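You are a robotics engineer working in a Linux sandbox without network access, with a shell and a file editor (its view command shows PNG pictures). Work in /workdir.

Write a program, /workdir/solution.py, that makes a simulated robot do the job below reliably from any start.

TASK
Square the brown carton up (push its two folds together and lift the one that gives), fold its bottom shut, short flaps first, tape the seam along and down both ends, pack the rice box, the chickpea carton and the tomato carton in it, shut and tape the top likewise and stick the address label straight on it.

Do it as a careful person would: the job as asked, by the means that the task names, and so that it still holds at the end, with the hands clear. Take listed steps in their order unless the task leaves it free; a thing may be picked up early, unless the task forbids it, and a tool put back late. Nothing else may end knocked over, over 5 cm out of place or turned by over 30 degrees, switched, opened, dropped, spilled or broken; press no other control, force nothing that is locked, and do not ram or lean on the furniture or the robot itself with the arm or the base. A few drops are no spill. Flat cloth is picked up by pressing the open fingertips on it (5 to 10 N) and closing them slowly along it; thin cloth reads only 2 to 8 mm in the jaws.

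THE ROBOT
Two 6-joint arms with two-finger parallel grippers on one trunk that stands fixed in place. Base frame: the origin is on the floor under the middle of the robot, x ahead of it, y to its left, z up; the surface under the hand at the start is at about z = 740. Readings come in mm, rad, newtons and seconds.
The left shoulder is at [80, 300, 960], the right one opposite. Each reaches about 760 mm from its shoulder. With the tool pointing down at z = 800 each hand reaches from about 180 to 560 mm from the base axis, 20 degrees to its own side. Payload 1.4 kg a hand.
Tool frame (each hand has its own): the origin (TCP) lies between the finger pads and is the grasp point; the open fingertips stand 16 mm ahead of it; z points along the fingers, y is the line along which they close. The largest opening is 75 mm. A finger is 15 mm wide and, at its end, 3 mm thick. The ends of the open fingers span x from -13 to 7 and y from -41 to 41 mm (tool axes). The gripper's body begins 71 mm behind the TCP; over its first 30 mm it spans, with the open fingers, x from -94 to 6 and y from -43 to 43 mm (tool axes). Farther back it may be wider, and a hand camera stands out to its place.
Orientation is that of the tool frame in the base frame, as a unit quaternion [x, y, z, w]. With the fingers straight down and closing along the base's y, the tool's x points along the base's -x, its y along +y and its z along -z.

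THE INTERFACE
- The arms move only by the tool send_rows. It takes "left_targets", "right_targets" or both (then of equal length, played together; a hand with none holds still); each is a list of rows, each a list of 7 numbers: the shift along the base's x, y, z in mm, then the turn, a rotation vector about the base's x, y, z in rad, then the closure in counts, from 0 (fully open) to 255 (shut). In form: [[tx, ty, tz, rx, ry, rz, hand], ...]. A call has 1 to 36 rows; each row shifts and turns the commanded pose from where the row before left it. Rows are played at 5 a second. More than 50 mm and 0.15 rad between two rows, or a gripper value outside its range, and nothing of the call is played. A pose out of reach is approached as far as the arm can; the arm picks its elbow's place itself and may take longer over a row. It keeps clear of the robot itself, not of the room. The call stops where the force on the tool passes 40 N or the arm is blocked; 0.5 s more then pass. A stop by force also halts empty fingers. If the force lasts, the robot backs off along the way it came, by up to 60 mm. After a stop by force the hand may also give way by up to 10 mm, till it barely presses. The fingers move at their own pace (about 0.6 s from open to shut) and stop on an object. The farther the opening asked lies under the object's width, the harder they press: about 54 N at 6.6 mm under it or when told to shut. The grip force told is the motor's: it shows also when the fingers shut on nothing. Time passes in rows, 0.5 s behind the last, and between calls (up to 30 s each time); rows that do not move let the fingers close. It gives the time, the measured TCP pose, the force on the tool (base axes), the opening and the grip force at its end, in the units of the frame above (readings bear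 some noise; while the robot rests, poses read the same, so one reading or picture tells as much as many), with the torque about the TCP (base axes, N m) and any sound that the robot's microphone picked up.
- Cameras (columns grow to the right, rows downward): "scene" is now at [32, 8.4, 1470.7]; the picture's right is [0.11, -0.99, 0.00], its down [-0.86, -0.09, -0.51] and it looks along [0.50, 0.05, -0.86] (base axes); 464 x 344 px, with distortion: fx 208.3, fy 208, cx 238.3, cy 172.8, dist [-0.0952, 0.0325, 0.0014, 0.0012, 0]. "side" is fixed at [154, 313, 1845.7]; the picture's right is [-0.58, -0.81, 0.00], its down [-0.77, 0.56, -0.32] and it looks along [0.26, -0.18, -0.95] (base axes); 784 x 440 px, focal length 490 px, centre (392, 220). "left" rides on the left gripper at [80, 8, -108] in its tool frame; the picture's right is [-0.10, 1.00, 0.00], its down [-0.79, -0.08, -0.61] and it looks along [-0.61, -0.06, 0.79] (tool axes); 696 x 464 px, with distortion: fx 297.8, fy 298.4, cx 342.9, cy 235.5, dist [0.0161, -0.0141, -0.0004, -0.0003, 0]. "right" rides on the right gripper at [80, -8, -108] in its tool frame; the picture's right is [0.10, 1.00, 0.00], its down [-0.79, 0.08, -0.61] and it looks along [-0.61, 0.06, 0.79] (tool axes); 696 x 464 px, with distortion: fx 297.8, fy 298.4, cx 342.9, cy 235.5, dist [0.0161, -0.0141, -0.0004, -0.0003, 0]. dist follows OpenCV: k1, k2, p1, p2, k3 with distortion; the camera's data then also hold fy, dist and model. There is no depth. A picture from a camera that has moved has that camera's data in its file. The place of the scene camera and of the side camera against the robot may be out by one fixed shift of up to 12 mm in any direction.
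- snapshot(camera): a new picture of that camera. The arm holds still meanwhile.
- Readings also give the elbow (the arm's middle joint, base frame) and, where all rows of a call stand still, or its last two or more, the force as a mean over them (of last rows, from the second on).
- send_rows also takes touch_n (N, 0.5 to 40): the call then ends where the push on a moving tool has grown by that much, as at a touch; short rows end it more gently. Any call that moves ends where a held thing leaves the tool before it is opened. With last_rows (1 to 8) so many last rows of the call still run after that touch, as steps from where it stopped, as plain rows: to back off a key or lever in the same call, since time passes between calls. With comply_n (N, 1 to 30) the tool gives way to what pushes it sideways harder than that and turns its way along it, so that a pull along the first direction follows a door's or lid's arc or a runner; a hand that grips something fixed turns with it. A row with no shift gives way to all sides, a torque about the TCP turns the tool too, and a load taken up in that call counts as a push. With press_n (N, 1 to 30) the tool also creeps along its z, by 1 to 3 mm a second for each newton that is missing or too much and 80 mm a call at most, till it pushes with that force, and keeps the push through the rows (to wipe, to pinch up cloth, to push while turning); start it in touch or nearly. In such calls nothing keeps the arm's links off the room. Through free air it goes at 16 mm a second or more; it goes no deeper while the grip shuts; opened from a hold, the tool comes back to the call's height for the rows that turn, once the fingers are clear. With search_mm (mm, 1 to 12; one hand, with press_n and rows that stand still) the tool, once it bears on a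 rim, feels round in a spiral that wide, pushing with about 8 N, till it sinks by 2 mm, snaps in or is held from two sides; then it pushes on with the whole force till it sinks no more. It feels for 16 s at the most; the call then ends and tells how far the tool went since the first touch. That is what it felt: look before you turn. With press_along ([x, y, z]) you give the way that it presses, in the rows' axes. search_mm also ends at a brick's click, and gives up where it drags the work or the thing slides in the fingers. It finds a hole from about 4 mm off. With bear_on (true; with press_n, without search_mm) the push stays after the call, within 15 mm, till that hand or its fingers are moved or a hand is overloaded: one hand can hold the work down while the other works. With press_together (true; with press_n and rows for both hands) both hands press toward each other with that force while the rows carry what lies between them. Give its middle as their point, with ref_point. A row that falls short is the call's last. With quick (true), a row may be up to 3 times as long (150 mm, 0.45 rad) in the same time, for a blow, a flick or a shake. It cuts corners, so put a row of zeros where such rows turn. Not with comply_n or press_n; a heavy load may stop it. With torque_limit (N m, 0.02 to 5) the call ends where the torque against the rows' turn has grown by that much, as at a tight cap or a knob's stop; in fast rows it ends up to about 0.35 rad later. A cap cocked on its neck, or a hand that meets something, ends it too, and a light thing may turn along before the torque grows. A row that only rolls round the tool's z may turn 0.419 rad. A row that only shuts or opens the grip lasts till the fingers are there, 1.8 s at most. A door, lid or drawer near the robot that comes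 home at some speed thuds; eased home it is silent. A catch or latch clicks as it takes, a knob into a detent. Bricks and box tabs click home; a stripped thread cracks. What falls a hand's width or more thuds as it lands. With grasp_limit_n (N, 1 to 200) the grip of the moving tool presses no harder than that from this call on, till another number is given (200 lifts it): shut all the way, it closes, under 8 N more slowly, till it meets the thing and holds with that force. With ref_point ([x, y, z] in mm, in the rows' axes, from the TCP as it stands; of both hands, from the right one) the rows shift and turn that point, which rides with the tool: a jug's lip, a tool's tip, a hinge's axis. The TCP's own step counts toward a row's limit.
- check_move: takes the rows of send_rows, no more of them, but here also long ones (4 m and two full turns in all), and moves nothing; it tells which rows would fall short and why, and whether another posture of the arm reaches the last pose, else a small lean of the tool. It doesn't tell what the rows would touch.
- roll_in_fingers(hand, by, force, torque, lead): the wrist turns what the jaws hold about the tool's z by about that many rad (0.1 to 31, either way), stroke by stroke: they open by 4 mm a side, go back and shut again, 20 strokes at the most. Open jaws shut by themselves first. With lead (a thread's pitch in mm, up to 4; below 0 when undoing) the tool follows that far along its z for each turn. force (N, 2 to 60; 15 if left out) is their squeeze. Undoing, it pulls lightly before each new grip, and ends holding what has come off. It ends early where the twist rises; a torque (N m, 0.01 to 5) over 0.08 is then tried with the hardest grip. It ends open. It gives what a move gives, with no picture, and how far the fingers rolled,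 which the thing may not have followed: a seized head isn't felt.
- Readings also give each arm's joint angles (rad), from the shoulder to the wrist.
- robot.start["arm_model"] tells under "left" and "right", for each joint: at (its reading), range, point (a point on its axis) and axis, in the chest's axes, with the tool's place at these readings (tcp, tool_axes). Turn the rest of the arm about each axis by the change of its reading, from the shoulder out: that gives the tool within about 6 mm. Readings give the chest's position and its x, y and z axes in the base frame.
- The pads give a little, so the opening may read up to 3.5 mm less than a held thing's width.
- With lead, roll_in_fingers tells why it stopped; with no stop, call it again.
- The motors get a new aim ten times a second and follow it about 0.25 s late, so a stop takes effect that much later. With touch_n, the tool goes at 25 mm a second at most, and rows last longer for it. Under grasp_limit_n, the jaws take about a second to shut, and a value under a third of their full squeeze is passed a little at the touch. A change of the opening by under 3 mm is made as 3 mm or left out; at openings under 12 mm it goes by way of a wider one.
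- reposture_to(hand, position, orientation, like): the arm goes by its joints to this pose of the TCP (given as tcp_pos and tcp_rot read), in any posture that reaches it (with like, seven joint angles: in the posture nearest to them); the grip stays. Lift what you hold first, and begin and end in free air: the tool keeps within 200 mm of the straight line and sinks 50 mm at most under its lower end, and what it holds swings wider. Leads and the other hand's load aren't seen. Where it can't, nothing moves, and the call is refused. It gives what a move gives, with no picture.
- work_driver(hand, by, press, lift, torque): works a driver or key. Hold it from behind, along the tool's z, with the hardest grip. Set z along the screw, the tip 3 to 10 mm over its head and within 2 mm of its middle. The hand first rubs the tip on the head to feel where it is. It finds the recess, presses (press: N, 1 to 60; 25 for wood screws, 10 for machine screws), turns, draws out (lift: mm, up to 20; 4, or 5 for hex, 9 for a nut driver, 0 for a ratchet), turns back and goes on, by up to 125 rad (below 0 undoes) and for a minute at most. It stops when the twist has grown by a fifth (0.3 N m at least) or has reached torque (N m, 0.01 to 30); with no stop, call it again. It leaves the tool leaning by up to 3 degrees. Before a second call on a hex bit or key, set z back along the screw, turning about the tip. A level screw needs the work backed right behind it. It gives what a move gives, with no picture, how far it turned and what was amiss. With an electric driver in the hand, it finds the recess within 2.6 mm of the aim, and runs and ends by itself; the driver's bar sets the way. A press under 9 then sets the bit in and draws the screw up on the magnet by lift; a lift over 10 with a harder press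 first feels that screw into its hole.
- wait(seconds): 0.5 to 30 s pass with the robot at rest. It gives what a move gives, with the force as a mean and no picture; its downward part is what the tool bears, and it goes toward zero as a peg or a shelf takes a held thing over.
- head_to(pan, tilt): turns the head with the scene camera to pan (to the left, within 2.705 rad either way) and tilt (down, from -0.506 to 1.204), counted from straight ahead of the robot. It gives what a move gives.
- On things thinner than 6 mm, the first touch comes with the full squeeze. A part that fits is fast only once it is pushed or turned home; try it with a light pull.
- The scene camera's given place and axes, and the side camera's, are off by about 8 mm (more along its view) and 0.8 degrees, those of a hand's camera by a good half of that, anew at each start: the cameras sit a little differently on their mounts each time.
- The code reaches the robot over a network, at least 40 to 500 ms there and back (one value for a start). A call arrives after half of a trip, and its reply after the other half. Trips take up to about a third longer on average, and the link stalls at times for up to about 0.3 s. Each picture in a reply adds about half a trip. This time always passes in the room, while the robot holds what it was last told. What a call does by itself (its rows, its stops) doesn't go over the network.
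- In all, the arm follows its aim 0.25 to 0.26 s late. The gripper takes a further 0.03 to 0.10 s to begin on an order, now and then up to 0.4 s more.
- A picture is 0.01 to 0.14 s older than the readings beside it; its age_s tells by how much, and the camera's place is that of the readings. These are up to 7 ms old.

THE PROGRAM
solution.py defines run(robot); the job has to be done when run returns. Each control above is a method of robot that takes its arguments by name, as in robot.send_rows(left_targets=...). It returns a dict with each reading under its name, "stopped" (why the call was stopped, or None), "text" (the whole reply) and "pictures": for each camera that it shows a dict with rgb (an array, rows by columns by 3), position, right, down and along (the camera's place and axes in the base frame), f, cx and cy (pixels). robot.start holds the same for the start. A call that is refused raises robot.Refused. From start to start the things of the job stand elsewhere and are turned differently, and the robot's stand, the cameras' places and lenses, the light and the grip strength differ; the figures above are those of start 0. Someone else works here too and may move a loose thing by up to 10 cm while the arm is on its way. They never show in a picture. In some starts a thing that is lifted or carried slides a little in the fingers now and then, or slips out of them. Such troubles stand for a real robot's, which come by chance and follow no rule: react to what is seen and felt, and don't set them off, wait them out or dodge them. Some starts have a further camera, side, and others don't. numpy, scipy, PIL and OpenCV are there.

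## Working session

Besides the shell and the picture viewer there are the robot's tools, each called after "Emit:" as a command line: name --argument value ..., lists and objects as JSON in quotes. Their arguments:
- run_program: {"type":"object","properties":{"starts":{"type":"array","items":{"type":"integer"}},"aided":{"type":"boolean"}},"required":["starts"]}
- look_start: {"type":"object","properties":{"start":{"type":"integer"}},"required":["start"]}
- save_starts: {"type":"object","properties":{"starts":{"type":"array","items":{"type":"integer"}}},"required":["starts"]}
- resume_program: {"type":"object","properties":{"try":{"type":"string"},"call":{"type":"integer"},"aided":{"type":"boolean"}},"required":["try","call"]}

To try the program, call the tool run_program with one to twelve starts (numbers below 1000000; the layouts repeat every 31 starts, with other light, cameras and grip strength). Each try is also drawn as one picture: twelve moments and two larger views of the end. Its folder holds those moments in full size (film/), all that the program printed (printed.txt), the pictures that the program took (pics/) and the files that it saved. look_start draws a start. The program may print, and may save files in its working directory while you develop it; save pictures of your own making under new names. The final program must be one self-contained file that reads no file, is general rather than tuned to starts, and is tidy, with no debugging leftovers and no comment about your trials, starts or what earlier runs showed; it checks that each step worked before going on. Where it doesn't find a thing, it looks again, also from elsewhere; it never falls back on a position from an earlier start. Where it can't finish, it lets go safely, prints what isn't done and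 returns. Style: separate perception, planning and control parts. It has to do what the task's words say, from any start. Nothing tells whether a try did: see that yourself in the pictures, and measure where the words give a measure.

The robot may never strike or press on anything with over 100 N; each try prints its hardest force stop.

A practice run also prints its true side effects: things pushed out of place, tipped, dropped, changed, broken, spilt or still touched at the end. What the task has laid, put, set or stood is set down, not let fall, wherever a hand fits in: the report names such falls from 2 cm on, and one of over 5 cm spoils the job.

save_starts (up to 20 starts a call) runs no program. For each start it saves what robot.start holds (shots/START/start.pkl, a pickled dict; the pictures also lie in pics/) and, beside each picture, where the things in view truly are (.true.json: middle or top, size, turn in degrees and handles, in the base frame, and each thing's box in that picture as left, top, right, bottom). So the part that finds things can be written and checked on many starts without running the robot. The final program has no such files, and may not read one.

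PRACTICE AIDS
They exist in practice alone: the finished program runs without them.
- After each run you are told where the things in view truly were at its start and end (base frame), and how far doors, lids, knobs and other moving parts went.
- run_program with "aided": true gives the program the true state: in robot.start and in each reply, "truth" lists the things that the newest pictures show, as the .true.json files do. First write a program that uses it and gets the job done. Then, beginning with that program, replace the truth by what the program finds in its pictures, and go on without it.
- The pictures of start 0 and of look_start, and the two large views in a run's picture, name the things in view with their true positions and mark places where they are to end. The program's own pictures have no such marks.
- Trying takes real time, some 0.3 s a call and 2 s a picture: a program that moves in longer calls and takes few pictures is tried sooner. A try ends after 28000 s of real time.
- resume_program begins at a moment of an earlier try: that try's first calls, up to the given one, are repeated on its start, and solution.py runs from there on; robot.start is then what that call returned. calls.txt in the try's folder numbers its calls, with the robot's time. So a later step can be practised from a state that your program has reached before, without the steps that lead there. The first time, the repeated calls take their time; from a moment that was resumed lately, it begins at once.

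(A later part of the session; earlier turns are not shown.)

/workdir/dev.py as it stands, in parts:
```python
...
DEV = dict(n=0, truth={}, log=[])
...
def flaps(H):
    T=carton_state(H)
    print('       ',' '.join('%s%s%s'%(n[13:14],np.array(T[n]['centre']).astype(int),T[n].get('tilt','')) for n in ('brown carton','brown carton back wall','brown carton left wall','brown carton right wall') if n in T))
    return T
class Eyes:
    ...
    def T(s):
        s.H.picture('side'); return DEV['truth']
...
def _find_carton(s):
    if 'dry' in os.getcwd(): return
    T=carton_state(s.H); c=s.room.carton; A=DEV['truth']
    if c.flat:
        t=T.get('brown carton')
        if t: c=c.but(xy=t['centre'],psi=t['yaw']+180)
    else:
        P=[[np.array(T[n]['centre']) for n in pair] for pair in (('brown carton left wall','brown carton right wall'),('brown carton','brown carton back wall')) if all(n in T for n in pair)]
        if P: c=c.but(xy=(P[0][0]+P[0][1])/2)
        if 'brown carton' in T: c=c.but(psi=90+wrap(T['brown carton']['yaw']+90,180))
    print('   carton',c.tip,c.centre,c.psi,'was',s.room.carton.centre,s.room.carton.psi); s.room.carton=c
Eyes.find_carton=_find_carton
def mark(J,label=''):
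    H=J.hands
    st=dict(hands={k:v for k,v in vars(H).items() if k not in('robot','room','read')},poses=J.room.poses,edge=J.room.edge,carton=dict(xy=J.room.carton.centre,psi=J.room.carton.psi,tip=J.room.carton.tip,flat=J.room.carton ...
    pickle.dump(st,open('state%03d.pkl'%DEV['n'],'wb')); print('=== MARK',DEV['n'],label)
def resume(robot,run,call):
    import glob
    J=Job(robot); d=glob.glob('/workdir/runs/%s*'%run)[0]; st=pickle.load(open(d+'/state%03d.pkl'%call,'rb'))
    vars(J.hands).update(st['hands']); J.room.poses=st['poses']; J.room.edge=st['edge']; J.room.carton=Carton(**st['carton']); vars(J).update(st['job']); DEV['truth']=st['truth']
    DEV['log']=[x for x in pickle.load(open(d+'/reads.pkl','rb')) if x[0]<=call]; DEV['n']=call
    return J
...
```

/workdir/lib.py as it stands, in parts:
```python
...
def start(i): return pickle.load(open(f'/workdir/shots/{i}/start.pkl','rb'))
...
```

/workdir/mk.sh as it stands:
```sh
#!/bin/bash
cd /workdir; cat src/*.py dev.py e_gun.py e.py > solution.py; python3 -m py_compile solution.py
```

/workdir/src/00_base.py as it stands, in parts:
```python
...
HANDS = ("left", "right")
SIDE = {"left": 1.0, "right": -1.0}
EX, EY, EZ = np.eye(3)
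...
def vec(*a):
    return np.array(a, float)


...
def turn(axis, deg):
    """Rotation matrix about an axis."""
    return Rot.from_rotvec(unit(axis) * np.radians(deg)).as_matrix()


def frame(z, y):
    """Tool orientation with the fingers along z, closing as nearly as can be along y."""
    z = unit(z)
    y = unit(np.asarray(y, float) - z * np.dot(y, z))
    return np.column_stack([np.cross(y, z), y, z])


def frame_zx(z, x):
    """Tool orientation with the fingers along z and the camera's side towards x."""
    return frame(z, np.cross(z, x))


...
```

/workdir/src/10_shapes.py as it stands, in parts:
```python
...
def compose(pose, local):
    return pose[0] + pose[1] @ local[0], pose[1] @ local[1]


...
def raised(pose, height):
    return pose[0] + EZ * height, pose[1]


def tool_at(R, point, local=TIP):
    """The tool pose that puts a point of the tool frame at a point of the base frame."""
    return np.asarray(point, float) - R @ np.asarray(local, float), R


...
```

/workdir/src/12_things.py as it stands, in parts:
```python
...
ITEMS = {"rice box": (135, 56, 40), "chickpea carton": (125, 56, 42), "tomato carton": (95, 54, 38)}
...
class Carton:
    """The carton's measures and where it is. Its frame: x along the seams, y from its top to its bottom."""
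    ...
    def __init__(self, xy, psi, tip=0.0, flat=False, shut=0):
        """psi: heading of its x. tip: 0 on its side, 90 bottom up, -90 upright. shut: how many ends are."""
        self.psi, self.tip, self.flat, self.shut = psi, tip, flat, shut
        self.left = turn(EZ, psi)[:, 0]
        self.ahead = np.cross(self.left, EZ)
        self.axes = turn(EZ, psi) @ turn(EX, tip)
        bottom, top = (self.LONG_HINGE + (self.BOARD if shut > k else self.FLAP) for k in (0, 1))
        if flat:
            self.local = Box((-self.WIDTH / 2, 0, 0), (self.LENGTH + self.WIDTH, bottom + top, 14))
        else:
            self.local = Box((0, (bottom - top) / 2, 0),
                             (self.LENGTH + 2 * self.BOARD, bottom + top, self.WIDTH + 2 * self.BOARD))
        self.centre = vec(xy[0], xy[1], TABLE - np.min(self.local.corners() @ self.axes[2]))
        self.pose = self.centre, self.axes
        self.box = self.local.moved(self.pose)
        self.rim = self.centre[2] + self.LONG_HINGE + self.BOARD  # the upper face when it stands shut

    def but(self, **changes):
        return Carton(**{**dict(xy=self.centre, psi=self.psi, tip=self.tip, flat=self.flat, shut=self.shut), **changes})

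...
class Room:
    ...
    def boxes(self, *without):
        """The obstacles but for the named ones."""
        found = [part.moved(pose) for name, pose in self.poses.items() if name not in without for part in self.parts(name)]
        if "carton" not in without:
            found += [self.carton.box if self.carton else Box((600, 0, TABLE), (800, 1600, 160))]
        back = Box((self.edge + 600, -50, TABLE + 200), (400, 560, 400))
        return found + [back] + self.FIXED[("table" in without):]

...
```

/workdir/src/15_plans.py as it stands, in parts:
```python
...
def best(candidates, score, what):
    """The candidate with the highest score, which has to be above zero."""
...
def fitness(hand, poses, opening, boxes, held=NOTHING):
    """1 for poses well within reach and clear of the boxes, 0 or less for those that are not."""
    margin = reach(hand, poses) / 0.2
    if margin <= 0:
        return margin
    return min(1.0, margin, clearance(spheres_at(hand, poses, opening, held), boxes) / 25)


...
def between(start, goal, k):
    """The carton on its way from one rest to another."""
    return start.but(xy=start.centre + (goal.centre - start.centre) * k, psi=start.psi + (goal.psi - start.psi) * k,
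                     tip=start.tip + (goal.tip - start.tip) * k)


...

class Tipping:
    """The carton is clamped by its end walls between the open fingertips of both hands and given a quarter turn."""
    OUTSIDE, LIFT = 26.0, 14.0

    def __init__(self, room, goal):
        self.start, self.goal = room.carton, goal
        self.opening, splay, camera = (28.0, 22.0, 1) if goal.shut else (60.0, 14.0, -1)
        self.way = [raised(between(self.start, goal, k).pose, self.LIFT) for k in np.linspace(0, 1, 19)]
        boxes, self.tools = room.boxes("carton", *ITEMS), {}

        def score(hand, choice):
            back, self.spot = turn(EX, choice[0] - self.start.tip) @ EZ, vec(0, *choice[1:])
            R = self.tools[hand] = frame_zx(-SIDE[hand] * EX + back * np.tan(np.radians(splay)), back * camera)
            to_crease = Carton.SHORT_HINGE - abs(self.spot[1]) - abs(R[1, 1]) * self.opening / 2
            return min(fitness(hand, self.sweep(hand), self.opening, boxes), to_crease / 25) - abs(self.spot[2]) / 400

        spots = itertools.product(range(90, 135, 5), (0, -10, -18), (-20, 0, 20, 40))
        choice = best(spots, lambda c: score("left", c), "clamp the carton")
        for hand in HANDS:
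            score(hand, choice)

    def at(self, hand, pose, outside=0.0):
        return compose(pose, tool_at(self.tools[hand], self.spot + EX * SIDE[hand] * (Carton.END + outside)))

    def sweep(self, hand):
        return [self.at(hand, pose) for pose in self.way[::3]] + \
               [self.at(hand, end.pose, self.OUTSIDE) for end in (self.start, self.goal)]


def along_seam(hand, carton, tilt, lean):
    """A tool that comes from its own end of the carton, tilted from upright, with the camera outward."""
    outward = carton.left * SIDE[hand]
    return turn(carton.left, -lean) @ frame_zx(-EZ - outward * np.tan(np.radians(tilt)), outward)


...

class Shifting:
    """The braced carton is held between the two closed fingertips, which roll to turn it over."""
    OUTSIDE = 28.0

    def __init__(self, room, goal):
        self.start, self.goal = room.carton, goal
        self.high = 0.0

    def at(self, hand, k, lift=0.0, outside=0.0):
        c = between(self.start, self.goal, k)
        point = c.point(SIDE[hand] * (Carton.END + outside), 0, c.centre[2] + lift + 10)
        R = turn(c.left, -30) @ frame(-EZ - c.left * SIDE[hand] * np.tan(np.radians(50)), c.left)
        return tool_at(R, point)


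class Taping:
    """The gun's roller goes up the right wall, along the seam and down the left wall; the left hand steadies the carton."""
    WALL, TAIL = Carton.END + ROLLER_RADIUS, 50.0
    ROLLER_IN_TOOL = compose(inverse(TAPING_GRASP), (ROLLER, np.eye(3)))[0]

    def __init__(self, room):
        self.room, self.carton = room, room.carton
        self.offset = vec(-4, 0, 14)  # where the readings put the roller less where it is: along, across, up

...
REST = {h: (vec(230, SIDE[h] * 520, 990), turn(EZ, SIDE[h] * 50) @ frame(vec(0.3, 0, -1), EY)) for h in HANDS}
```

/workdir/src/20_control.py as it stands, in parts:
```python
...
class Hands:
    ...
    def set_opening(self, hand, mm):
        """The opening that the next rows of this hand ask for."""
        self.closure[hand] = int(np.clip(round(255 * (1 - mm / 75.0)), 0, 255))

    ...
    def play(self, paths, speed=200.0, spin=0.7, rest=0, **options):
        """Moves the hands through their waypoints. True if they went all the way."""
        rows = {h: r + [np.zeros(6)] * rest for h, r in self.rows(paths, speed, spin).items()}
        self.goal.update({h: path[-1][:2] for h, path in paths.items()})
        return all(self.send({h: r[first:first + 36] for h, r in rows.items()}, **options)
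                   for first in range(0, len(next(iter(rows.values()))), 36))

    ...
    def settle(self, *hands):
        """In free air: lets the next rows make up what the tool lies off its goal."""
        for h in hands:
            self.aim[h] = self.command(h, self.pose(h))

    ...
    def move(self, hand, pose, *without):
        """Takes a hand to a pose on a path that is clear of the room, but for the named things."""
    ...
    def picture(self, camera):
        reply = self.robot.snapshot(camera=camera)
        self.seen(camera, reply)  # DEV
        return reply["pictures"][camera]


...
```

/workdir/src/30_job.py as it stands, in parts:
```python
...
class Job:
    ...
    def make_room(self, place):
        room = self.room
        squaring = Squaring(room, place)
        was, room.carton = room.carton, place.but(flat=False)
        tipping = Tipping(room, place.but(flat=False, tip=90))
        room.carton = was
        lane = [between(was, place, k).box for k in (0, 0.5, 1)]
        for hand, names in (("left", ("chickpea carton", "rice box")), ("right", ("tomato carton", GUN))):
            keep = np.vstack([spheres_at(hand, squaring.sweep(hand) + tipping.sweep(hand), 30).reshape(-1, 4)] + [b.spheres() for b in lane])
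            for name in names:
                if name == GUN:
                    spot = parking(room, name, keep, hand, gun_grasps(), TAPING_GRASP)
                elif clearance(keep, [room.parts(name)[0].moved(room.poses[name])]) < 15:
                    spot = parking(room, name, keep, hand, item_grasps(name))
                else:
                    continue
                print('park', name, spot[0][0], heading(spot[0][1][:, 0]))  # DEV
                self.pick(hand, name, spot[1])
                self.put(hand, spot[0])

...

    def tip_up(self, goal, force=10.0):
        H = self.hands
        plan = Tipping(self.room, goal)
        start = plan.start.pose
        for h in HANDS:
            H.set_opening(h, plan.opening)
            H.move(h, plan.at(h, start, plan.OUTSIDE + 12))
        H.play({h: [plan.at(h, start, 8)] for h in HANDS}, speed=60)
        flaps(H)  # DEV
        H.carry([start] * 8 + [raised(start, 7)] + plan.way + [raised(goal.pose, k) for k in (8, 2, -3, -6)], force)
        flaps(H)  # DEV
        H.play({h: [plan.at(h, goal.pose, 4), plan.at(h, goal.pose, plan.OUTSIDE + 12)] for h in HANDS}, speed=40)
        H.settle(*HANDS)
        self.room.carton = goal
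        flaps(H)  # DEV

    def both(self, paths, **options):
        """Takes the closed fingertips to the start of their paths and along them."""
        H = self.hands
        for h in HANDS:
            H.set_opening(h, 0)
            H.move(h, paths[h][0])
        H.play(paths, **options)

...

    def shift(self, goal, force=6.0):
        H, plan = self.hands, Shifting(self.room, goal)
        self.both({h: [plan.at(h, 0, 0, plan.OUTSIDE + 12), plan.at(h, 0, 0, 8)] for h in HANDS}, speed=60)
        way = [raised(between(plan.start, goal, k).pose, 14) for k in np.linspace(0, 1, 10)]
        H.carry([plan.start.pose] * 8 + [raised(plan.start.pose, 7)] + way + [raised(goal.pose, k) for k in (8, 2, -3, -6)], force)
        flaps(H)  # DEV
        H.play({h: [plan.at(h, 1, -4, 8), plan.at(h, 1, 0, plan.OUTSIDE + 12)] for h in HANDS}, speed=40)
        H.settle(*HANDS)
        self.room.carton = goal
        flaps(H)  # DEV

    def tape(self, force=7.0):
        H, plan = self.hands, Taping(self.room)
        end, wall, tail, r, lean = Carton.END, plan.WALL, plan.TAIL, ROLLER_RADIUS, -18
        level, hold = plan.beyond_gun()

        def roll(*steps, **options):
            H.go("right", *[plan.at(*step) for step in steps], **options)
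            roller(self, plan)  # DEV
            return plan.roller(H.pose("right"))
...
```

View /workdir/v/a.png

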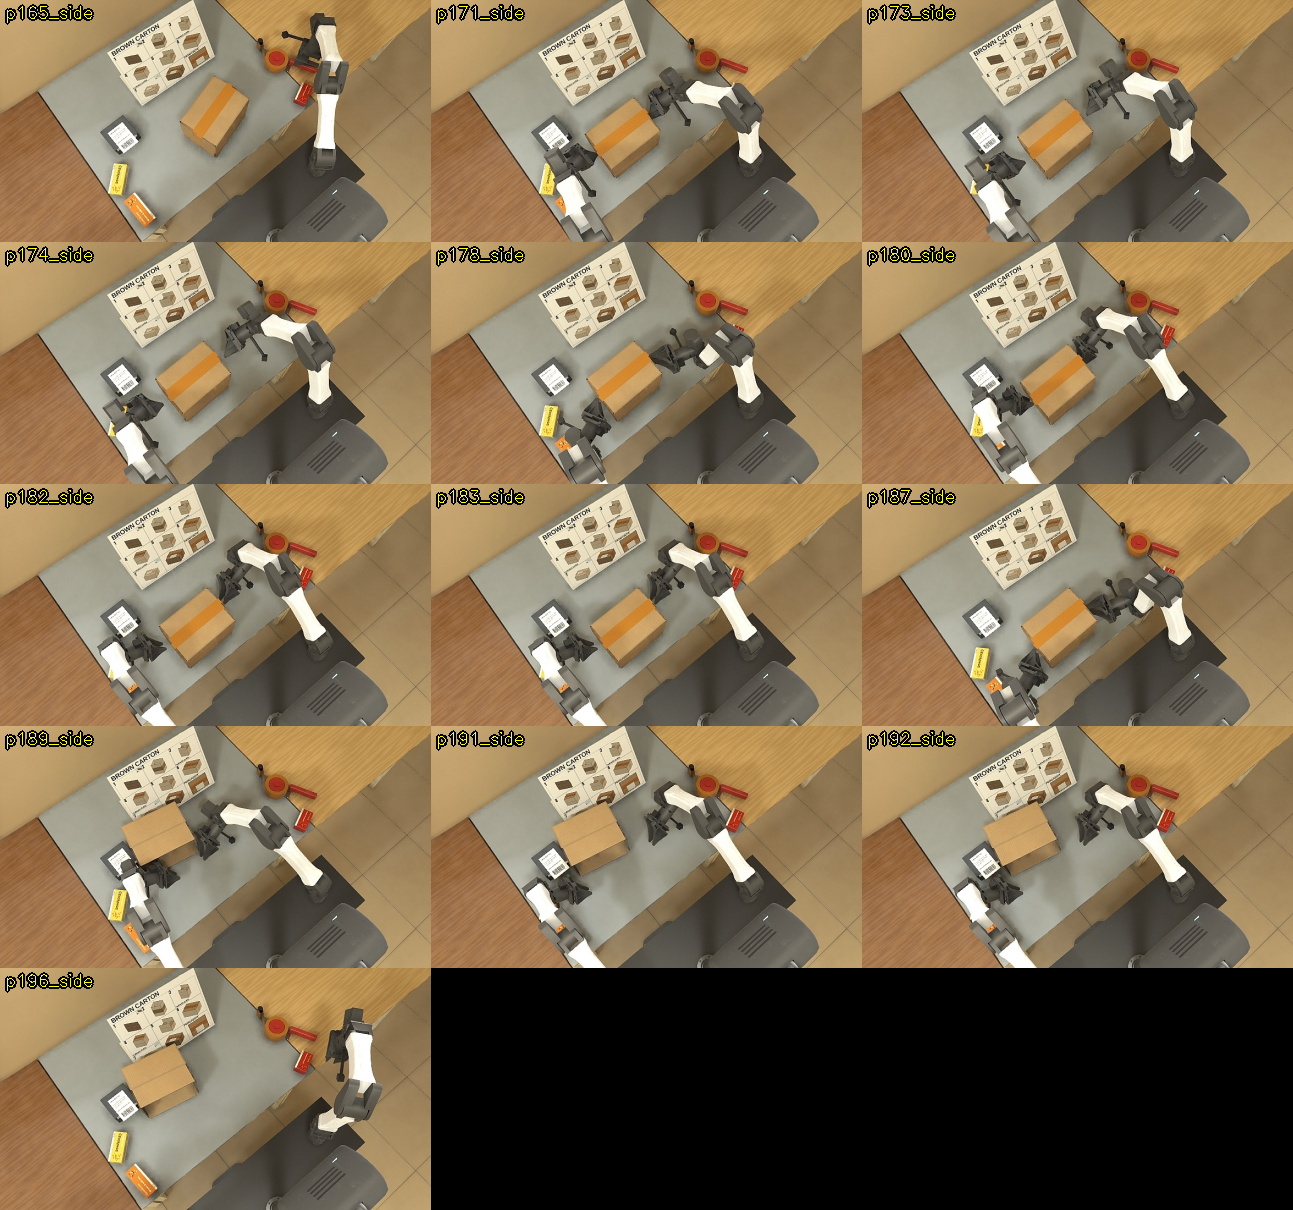

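```bash
cd /workdir
python3 - <<'EOF'
p='/workdir/src/15_plans.py'; s=open(p).read()
a=s.index('class Tipping'); b=s.index('def along_seam')
s=s[:a]+'''class Clamping:
    """A way of holding the carton between both hands by its end walls, and the poses of the line between them."""
    OUTSIDE, LIFT = 26.0, 14.0
    opening, force, way, ends, tools = 0.0, 0.0, [], [], {}

    def at(self, hand, pose, outside=0.0):
        return compose(pose, tool_at(self.tools[hand], EX * SIDE[hand] * (Carton.END + outside)))

    def sweep(self, hand):
        return [self.at(hand, pose) for pose in self.way[::3]] + [self.at(hand, end, self.OUTSIDE) for end in self.ends]

    def follow(self, start, goal, spot, steps, roll=1.0):
        """The way of a spot of the carton's frame; the hands take part in so much of its tipping."""
        cartons = [between(start, goal, k) for k in np.linspace(0, 1, steps)]
        poses = [(c.centre + c.axes @ spot, turn(EZ, c.psi) @ turn(EX, roll * (c.tip - start.tip))) for c in cartons]
        self.ends, self.way = (poses[0], poses[-1]), [raised(pose, self.LIFT) for pose in poses]


class Standing(Clamping):
    """Open fingers keep the carton square while they stand it bottom up."""
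    opening, force, SPLAY = 60.0, 10.0, 14.0

    def __init__(self, room, goal):
        boxes, self.tools = room.boxes("carton", *ITEMS), {}

        def score(hand, choice):
            back = turn(EX, choice[0]) @ EZ
            self.tools[hand] = frame_zx(-SIDE[hand] * EX + back * np.tan(np.radians(self.SPLAY)), -back)
            self.follow(room.carton, goal, EZ * choice[1], 19)
            return fitness(hand, self.sweep(hand), self.opening, boxes) - choice[1] / 400

        choice = best(itertools.product(range(85, 125, 5), (0, 20, 40)), lambda c: score("left", c), "clamp the carton")
        for hand in HANDS:
            score(hand, choice)


class Carrying(Clamping):
    """Closed fingertips carry the braced carton. They hold it where it hangs the way it is to be set down."""
    SPOTS = {(90, 180): (5, 62), (180, 270): (-36, 0), (90, 90): (10, 0), (270, 270): (-18, 0)}

    def __init__(self, room, goal, force):
        start, boxes, self.tools, self.force = room.carton, room.boxes("carton", *ITEMS), {}, force
        self.follow(start, goal, vec(0, *self.SPOTS[start.tip, goal.tip]), 10 if start.tip == goal.tip else 22, 0.8)
        for hand in HANDS:
            def score(lean):
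                self.tools[hand] = turn(EX, -lean) @ frame(-EZ - EX * SIDE[hand] * np.tan(np.radians(50)), EX)
                return fitness(hand, self.sweep(hand), 0, boxes) - abs(lean - 30) / 1000

            score(best(range(0, 100, 10), score, "carry the carton"))


'''+s[b:]
a=s.index('class Shifting'); b=s.index('class Taping')
s=s[:a]+s[b:]
open(p,'w').write(s)
p='/workdir/src/30_job.py'; s=open(p).read()
a=s.index('    def tip_up'); b=s.index('    def both')
s=s[:a]+'''    def transfer(self, plan, goal):
        """Clamps the carton between the hands and takes it to its goal."""
        H, (start, end) = self.hands, plan.ends
        for h in HANDS:
            H.set_opening(h, plan.opening)
            H.move(h, plan.at(h, start, plan.OUTSIDE + 12))
        H.play({h: [plan.at(h, start, 8)] for h in HANDS}, speed=60)
        H.carry([start] * 8 + [raised(start, 7)] + plan.way + [raised(end, k) for k in (8, 2, -2, -4)], plan.force)
        flaps(H)  # DEV
        H.play({h: [plan.at(h, raised(end, -4), 6), plan.at(h, end, plan.OUTSIDE + 12)] for h in HANDS}, speed=40)
        H.settle(*HANDS)
        self.room.carton = goal
        flaps(H)  # DEV

    def carry(self, force=6.0, **changes):
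        goal = self.room.carton.but(**changes)
        self.transfer(Carrying(self.room, goal, force), goal)

'''+s[b:]
a=s.index('    def shift'); b=s.index('    def tape')
s=s[:a]+s[b:]
s=s.replace("Tipping(","Standing(")
open(p,'w').write(s)
p='/workdir/src/12_things.py'; s=open(p).read()
s=s.replace("90 bottom up, -90 upright","90 bottom up, 270 upright")
open(p,'w').write(s)
p='/workdir/dev.py'; s=open(p).read()
s=s.replace("        if P: c=c.but(xy=(P[0][0]+P[0][1])/2)\n","        if P: c=c.but(xy=(P[0][0]+P[0][1])/2)\n        elif 'brown carton inside' in T and c.tip in (90,270): t=T['brown carton inside']; c=c.but(xy=t.get('top',t.get('centre')))\n")
open(p,'w').write(s)
EOF
cat > e.py <<'EOF'
def exp(robot):
    J=resume(robot,'046_start20',174); H=J.hands; room=J.room
    J.carry(xy=(470,0),psi=90,tip=180)
    J.eyes.find_carton()
    mark(J,'lying')
    if abs(DEV['last_truth']['brown carton']['centre'][2]-914)>8 and 'dry' not in os.getcwd(): return
    J.carry(xy=(450,10),psi=90,tip=270)
    J.eyes.find_carton()
    mark(J,'upright')
    for h in HANDS: H.move(h,REST[h])
    H.picture('scene'); flaps(H); mark(J,'rest')
EOF
./mk.sh; python3 dry.py 20 046_start20 174
```

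```text
    best carry the carton 0.95 70
    best carry the carton 0.96 60
=== MARK 181 lying
    best carry the carton 0.97 60
    best carry the carton 0.97 60
=== MARK 188 upright
=== MARK 192 rest
calls 18 t 377.1
```

```bash
cd /workdir; ls; wc -l src/*.py dev.py e.py e_gun.py; cat e.py
```

```text
__pycache__
dev.py
dry.py
e.py
e_gun.py
exp_head.py
kin.py
lg.sh
lib.py
mk.sh
pics
rl.sh
runs
shots
show.py
solution.py
src
src_old
start0
t1.py
t10.py
t11.py
t12.py
t13.py
t14.py
t15.py
t16.py
t17.py
t18.py
t19.py
t2.py
t3.py
t4.py
t5.py
t6.py
t7.py
t8.py
t9.py
tools_mont.py
v
  122 src/00_base.py
   45 src/05_camera.py
  138 src/10_shapes.py
   86 src/12_things.py
  289 src/15_plans.py
  139 src/20_control.py
  225 src/30_job.py
  118 dev.py
   11 e.py
   22 e_gun.py
 1195 total
def exp(robot):
    J=resume(robot,'046_start20',174); H=J.hands; room=J.room
    J.carry(xy=(470,0),psi=90,tip=180)
    J.eyes.find_carton()
    mark(J,'lying')
    if abs(DEV['last_truth']['brown carton']['centre'][2]-914)>8 and 'dry' not in os.getcwd(): return
    J.carry(xy=(450,10),psi=90,tip=270)
    J.eyes.find_carton()
    mark(J,'upright')
    for h in HANDS: H.move(h,REST[h])
    H.picture('scene'); flaps(H); mark(J,'rest')
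```

```bash
cd /workdir; cat src/00_base.py src/05_camera.py src/10_shapes.py src/12_things.py
```

```text
import itertools

import cv2
import numpy as np
from scipy.sparse.csgraph import dijkstra
from scipy.spatial.transform import Rotation as Rot

HANDS = ("left", "right")
SIDE = {"left": 1.0, "right": -1.0}
EX, EY, EZ = np.eye(3)
TABLE = 740.0
TIP = np.array([1.0, 0.0, 16.0])  # the fingertips in the tool frame


class Failure(Exception):
    """A step that could not be finished."""


def vec(*a):
    return np.array(a, float)


def unit(v):
    v = np.asarray(v, float)
    return v / np.linalg.norm(v)


def turn(axis, deg):
    """Rotation matrix about an axis."""
    return Rot.from_rotvec(unit(axis) * np.radians(deg)).as_matrix()


def frame(z, y):
    """Tool orientation with the fingers along z, closing as nearly as can be along y."""
    z = unit(z)
    y = unit(np.asarray(y, float) - z * np.dot(y, z))
    return np.column_stack([np.cross(y, z), y, z])


def frame_zx(z, x):
    """Tool orientation with the fingers along z and the camera's side towards x."""
    return frame(z, np.cross(z, x))


def rotvec(R):
    return Rot.from_matrix(R).as_rotvec()


def wrap(deg, period=360.0):
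    return (deg + period / 2) % period - period / 2


class ArmModel:
    """Closed-form kinematics of one arm, elbow up."""
    RANGE = np.array([[-2.583, 2.583], [-1.536, 2.059], [0.035, 3.054],
                      [-1.536, 1.536], [0.035, 3.107], [-2.059, 2.059]])
    UPPER, FORE, BEND = 264.0, float(np.hypot(245.0, 60.0)), float(np.arctan2(60.0, 245.0))
    SPRING = np.array([330.0, 330.0, 330.0, 13.5, 13.3, 9.5])  # N m per rad

    def __init__(self, hand):
        self.base = vec(60.0, 300.0 * SIDE[hand], 960.0)

    def solve(self, p, R):
        """Joint angles, and the least distance to a joint's end (rad; below 0: out of reach)."""
        x, z = R[:, 0], R[:, 2]
        wrist = p - 166.3 * z - 44.0 * x
        d = wrist - self.base
        q1 = np.arctan2(d[1], d[0])
        r, t = vec(np.cos(q1), np.sin(q1), 0), vec(-np.sin(q1), np.cos(q1), 0)
        pitch = np.arctan2(z @ r, z[2]) % (2 * np.pi)
        a = np.sin(pitch) * r + np.cos(pitch) * EZ
        q5 = np.pi / 2 + np.arcsin(np.clip(z @ t, -1, 1))
        x0 = np.cos(pitch) * r - np.sin(pitch) * EZ
        q6 = np.arctan2(-x0 @ R[:, 1], x0 @ x)
        j4 = wrist - 74.0 * a
        shoulder = self.base + 20.0 * r
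        e = j4 - shoulder
        dist = np.linalg.norm(e)
        c = (dist ** 2 - self.UPPER ** 2 - self.FORE ** 2) / (2 * self.UPPER * self.FORE)
        bend = np.arccos(np.clip(c, -1, 1))
        q2 = np.arctan2(e @ r, e[2]) - np.arctan2(self.FORE * np.sin(bend), self.UPPER + self.FORE * np.cos(bend))
        q3 = bend + self.BEND
        q = vec(q1, q2, q3, pitch - q2 - q3, q5, q6)
        margin = min(np.min(q - self.RANGE[:, 0]), np.min(self.RANGE[:, 1] - q),
                     (self.UPPER + self.FORE - 3 - dist) / 100.0)
        return q, margin

    def margin(self, p, R):
        return self.solve(p, R)[1]

    def links(self, q):
        """Tool position and orientation, elbow, fourth joint and wrist at joint angles (any leading shape)."""
        q = np.moveaxis(np.asarray(q, float), -1, 0)[..., None]
        r, t = np.cos(q[0]) * EX + np.sin(q[0]) * EY, np.cos(q[0]) * EY - np.sin(q[0]) * EX
        along = lambda angle: np.sin(angle) * r + np.cos(angle) * EZ
        elbow = self.base + 20 * r + self.UPPER * along(q[1])
        j4 = elbow + self.FORE * along(q[1] + q[2] - self.BEND)
        a, b = along(q[1] + q[2] + q[3]), along(q[1] + q[2] + q[3] + np.pi / 2)
        wrist = j4 + 74 * a
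        z, c = np.sin(q[4]) * a - np.cos(q[4]) * t, np.cos(q[4]) * a + np.sin(q[4]) * t
        x, y = np.cos(q[5]) * b + np.sin(q[5]) * c, np.cos(q[5]) * c - np.sin(q[5]) * b
        return wrist + 166.3 * z + 44 * x, np.stack([x, y, z], -1), elbow, j4, wrist

    def place(self, q):
        """The tool pose at these joint angles."""
        return self.links(q)[:2]

    def joints(self, pose):
        return np.clip(self.solve(*pose[:2])[0], self.RANGE[:, 0], self.RANGE[:, 1])

    def pushing(self, p, R, loads):
        """The pose to command so that the soft arm, at (p, R), exerts forces at points of the tool frame."""
        if not loads:
            return p, R
        q = self.solve(p, R)[0]
        ps, Rs = self.place(q + np.vstack([np.zeros(6), np.eye(6) * 1e-5]))
        torque = np.zeros(6)
        for force, local in loads:
            points = ps + Rs @ np.asarray(local, float)
            torque += (points[1:] - points[0]) @ force / 1e-2
        p1, R1 = self.place(q + torque / self.SPRING)
        return p + p1 - ps[0], R1 @ Rs[0].T @ R


# ---------------------------------------------------------------- perception: cameras

class View:
    """One picture with its camera's place and lens."""

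    def __init__(self, pic):
        self.rgb = np.ascontiguousarray(pic["rgb"])
        self.origin = np.array(pic["position"], float)
        self.axes = Rot.from_matrix(np.column_stack([pic["right"], pic["down"], pic["along"]])).as_matrix()
        self.K = np.array([[pic["f"], 0, pic["cx"]], [0, pic.get("fy", pic["f"]), pic["cy"]], [0, 0, 1.0]])
        self.dist = np.array(pic.get("dist", np.zeros(5)), float)

    def project(self, points):
        """Pixels of base-frame points (any leading shape)."""
        c = (np.asarray(points, float) - self.origin) @ self.axes
        depth = np.maximum(c[..., 2], 1e-3)
        x, y = np.clip(c[..., 0] / depth, -2.2, 2.2), np.clip(c[..., 1] / depth, -2.2, 2.2)
        k1, k2, p1, p2, k3 = self.dist
        r2 = x * x + y * y
        gain = 1 + r2 * (k1 + r2 * (k2 + r2 * k3))
        u = x * gain + 2 * p1 * x * y + p2 * (r2 + 2 * x * x)
        v = y * gain + p1 * (r2 + 2 * y * y) + 2 * p2 * x * y
        return np.stack([self.K[0, 0] * u + self.K[0, 2], self.K[1, 1] * v + self.K[1, 2]], -1)

    def rays(self, pixels):
        pixels = np.asarray(pixels, float)
        n = cv2.undistortPoints(pixels.reshape(-1, 1, 2), self.K, self.dist).reshape(-1, 2)
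        return (np.column_stack([n, np.ones(len(n))]) @ self.axes.T).reshape(pixels.shape[:-1] + (3,))

    def on_plane(self, pixels, height, normal=EZ):
        """Where the pixels' rays meet the plane normal . p = height."""
        d = self.rays(pixels)
        return self.origin + d * ((height - self.origin @ normal) / (d @ normal))[..., None]

    def sample(self, points, image=None):
        """The picture's values at a grid of base-frame points."""
        uv = self.project(points).astype(np.float32)
        return cv2.remap(self.rgb if image is None else image, uv[..., 0], uv[..., 1], cv2.INTER_LINEAR)


def grid(origin, row_step, column_step, rows, columns):
    r, c = np.mgrid[:rows, :columns]
    return np.asarray(origin, float) + r[..., None] * row_step + c[..., None] * column_step


# ---------------------------------------------------------------- planning: shapes and clearance

class Box:
    """An oriented box; axes is a rotation matrix or a heading in degrees."""

    def __init__(self, centre, size, axes=0.0):
        self.centre, self.half = np.array(centre, float), np.array(size, float) / 2
        self.axes = turn(EZ, axes) if np.isscalar(axes) else axes

    @property
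    def pose(self):
        return self.centre, self.axes

    def distance(self, points):
        d = np.abs((points - self.centre) @ self.axes) - self.half
        return np.linalg.norm(np.maximum(d, 0), axis=-1) + np.minimum(d.max(-1), 0)

    def corners(self):
        return self.centre + (np.array(list(itertools.product((-1, 1), repeat=3))) * self.half) @ self.axes.T

    def moved(self, pose):
        """This box, given in the frame of a pose, in the base frame."""
        return Box(pose[0] + pose[1] @ self.centre, 2 * self.half, pose[1] @ self.axes)

    def spheres(self):
        """Rows of centre and radius that fill the box."""
        r = np.clip(self.half.min(), 10, 22)
        spans = [np.linspace(-max(h - r, 0), max(h - r, 0), int(np.ceil(h / r))) for h in self.half]
        centres = self.centre + np.array(list(itertools.product(*spans))) @ self.axes.T
        return np.column_stack([centres, np.full(len(centres), r * 1.1)])


def compose(pose, local):
    return pose[0] + pose[1] @ local[0], pose[1] @ local[1]


def inverse(pose):
    return -pose[1].T @ pose[0], pose[1].T


def raised(pose, height):
    return pose[0] + EZ * height, pose[1]


def tool_at(R, point, local=TIP):
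    """The tool pose that puts a point of the tool frame at a point of the base frame."""
    return np.asarray(point, float) - R @ np.asarray(local, float), R


def heading(direction):
    return np.degrees(np.arctan2(direction[1], direction[0]))


# Spheres (x, y, z, radius) in the tool frame; a finger's y counts outward from its pad.
FINGER = np.array([[1, 1.5, 14, 2], [-7, 2, 8, 2.5], [1, 4, 2, 5], [-15, 3, -3, 4], [-2, 7, -12, 8],
                   [-22, 6, -14, 7], [-5, 11, -28, 11], [-26, 11, -30, 11], [-46, 9, -33, 10], [-66, 9, -43, 10],
                   [-84, 9, -47, 9], [-6, 13, -45, 12], [-30, 13, -46, 12], [-55, 13, -48, 11]], float)
PALM = np.array([[x, y, -65, 13] for x in (-7, -32, -56, -81) for y in (-30, 0, 30)]
                + [[-44, 0, z, 29] for z in (-95, -120, -145, -166)] + [[-80, 0, -88, 17]]
                + [[x, 0, -116, 9] for x in (0, 20, 40, 60)] + [[85, 0, -113, 19]], float)
NOTHING = np.zeros((0, 4))
ARM = {h: ArmModel(h) for h in HANDS}


def arm_spheres(hand, q, opening, held=NOTHING):
    """Spheres that fill a hand, what it holds, its wrist and forearm, at joint angles (any leading shape)."""
    p, R, elbow, j4, wrist = ARM[hand].links(q)
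    outer = FINGER + vec(0, opening / 2, 0, 0)
    local = np.vstack([outer, outer * vec(1, -1, 1, 1), PALM, held])
    across = np.cross(EZ, wrist - ARM[hand].base)
    back = np.cross((wrist - j4) / 74, across / np.linalg.norm(across, axis=-1, keepdims=True))
    links = [wrist + 45 * back, wrist + 68 * back, (wrist + j4) / 2 + 35 * back] + \
            [j4 + (elbow - j4) * k for k in np.linspace(0, 1, 6)]
    centres = np.concatenate([p[..., None, :] + local[:, :3] @ np.swapaxes(R, -1, -2), np.stack(links, -2)], -2)
    radii = np.concatenate([local[:, 3], [33, 33, 30, 42, 42, 42, 42, 45, 48]])
    return np.concatenate([centres, np.broadcast_to(radii[:, None], centres.shape[:-1] + (1,))], -1)


def spheres_at(hand, poses, opening, held=NOTHING):
    return arm_spheres(hand, [ARM[hand].joints(pose) for pose in poses], opening, held)


def reach(hand, poses):
    """The least joint margin over these poses."""
    return min(ARM[hand].margin(*pose[:2]) for pose in poses)


def clearance(spheres, boxes):
    return min([np.min(b.distance(spheres[..., :3]) - spheres[..., 3]) for b in boxes] + [1e3])


def gap_between(one, other):
    """Least gap between two sets of spheres, for each leading index."""
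    d = np.linalg.norm(one[..., :, None, :3] - other[..., None, :, :3], axis=-1)
    return np.min(d - one[..., :, None, 3] - other[..., None, :, 3], axis=(-1, -2))


def route(hand, start, end, opening, held, boxes, other, room=40.0):
    """Joint angles from start to end that keep clear of the boxes and of the other arm's spheres."""
    def gaps(q):
        s = arm_spheres(hand, q, opening, held)
        return np.stack([np.min(b.distance(s[..., :3]) - s[..., 3], -1) for b in boxes] + [gap_between(s, other)], -1)

    def line(a, b):
        return np.linspace(a, b, int(np.abs(b - a).max() / 0.07) + 2)

    limits, ends = ARM[hand].RANGE, np.array([start, end])
    at_ends = gaps(ends) - 2

    def free(q):
        away = np.abs(q[:, None] - ends).max(-1)[..., None] * 60
        return np.all(gaps(q) >= np.minimum(room, np.min(at_ends + away, 1)), -1)

    if free(line(start, end)).all():
        return line(start, end)[1:]
    rng = np.random.default_rng(0)
    around = start + (end - start) * rng.choice([0, 0.5, 1], (420, 1))
    nodes = around + rng.normal(size=(420, 6)) * vec(0.6, 0.6, 0.6, 1, 0.7, 0.7) * rng.uniform(0.1, 1, (420, 1))
    nodes = np.clip(nodes, limits[:, 0] + 0.12, limits[:, 1] - 0.12)
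    nodes = np.vstack([ends, nodes[free(nodes)]])
    cost = np.linalg.norm((nodes[:, None] - nodes) * vec(1, 1, 1, 0.6, 0.5, 0.3), axis=-1) ** 1.2 + 0.15
    passed = set()
    for _ in range(600):
        before, path = dijkstra(cost, indices=1, return_predecessors=True)[1], [0]
        if before[0] < 0:
            break
        while path[-1] != 1:
            path.append(before[path[-1]])
        for edge in zip(path, path[1:]):
            if edge not in passed and not free(line(nodes[edge[0]], nodes[edge[1]])).all():
                cost[edge] = cost[edge[::-1]] = 0
                break
            passed.add(edge)
        else:
            return np.vstack([line(nodes[i], nodes[j])[1:] for i, j in zip(path, path[1:])])
    return route(hand, start, end, opening, held, boxes, other, room - 15) if room > 20 else None


# ---------------------------------------------------------------- planning: the things of the job

ITEMS = {"rice box": (135, 56, 40), "chickpea carton": (125, 56, 42), "tomato carton": (95, 54, 38)}
GUN, FEEDER = "tape gun", "label feeder"

# The gun's frame, as it lies: x to its nose, z up, the origin in the middle of its outline.
GUN_PARTS = [Box((-89, -17, 0), (128, 26, 36)), Box((36, 7.5, 0), (104, 104, 58)), Box((112, -30, 0), (82, 62, 58))]
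GUN_HEIGHT, GUN_WEIGHT, GUN_MASS_CENTRE = 29.0, 4.4, vec(20, 0, 0)
ROLLER, ROLLER_RADIUS = vec(141.5, -50.5, 0), 12.0

# The feeder in the frame of the label that lies on it: y away from the label's free end.
LABEL = (76.0, 114.0)
FEEDER_HEIGHT = 75.0
FEEDER_PARTS = [Box((0, 26, -37.5), (120, 118, 75)), Box((0, 0, 0), LABEL + (3,))]


class Carton:
    """The carton's measures and where it is. Its frame: x along the seams, y from its top to its bottom."""
    LENGTH, WIDTH, BOARD, FLAP = 240.0, 170.0, 3.5, 85.0
    SHORT_HINGE, LONG_HINGE, END = 47.0, 50.5, 123.5

    def __init__(self, xy, psi, tip=0.0, flat=False, shut=0):
        """psi: heading of its x. tip: 0 on its side, 90 bottom up, 270 upright. shut: how many ends are."""
        self.psi, self.tip, self.flat, self.shut = psi, tip, flat, shut
        self.left = turn(EZ, psi)[:, 0]
        self.ahead = np.cross(self.left, EZ)
        self.axes = turn(EZ, psi) @ turn(EX, tip)
        bottom, top = (self.LONG_HINGE + (self.BOARD if shut > k else self.FLAP) for k in (0, 1))
        if flat:
            self.local = Box((-self.WIDTH / 2, 0, 0), (self.LENGTH + self.WIDTH, bottom + top, 14))
        else:
            self.local = Box((0, (bottom - top) / 2, 0),
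                             (self.LENGTH + 2 * self.BOARD, bottom + top, self.WIDTH + 2 * self.BOARD))
        self.centre = vec(xy[0], xy[1], TABLE - np.min(self.local.corners() @ self.axes[2]))
        self.pose = self.centre, self.axes
        self.box = self.local.moved(self.pose)
        self.rim = self.centre[2] + self.LONG_HINGE + self.BOARD  # the upper face when it stands shut

    def but(self, **changes):
        return Carton(**{**dict(xy=self.centre, psi=self.psi, tip=self.tip, flat=self.flat, shut=self.shut), **changes})

    def point(self, left, ahead, height):
        """A point by its offsets from the carton's middle and its height in the base frame."""
        return self.centre * vec(1, 1, 0) + self.left * left + self.ahead * ahead + EZ * height

    def body(self):
        """All of the standing carton that is below its upper flaps."""
        height = self.rim - TABLE
        return Box(self.point(0, 0, TABLE + height / 2), 2 * self.local.half * vec(1, 0, 0) + vec(0, self.WIDTH + 7, height), self.psi)

    def on_long_flap(self, away, angle, along, out):
        """A point of the upper far (away = 1) or near (away = -1) long flap when that is folded in by the angle."""
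        up = EZ * np.cos(np.radians(angle)) - self.ahead * away * np.sin(np.radians(angle))
        return self.point(along, away * self.WIDTH / 2, self.rim - self.BOARD) + up * out

    def long_flap(self, away, angle):
        return Box(self.on_long_flap(away, angle, 0, self.FLAP / 2), (self.LENGTH, self.BOARD, self.FLAP),
                   turn(self.left, -away * angle) @ turn(EZ, self.psi))


class Room:
    """Where everything is believed to be."""
    FIXED = [Box((800, 0, TABLE - 100), (1200, 2400, 200)), Box((0, 0, 835), (260, 900, 80)),
             Box((0, 0, 1200), (70, 70, 700)), Box((60, 300, 930), (110, 110, 130)), Box((60, -300, 930), (110, 110, 130))]

    def __init__(self):
        self.poses = {}
        self.carton = None
        self.edge = 250.0

    @staticmethod
    def parts(name):
        return {GUN: GUN_PARTS, FEEDER: FEEDER_PARTS}.get(name) or [Box((0, 0, 0), ITEMS[name])]

    def boxes(self, *without):
        """The obstacles but for the named ones."""
        found = [part.moved(pose) for name, pose in self.poses.items() if name not in without for part in self.parts(name)]
        if "carton" not in without:
            found += [self.carton.box if self.carton else Box((600, 0, TABLE), (800, 1600, 160))]
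        back = Box((self.edge + 600, -50, TABLE + 200), (400, 560, 400))
        return found + [back] + self.FIXED[("table" in without):]

    def spheres(self, name, pose):
        return np.vstack([part.moved(pose).spheres() for part in self.parts(name)])
```

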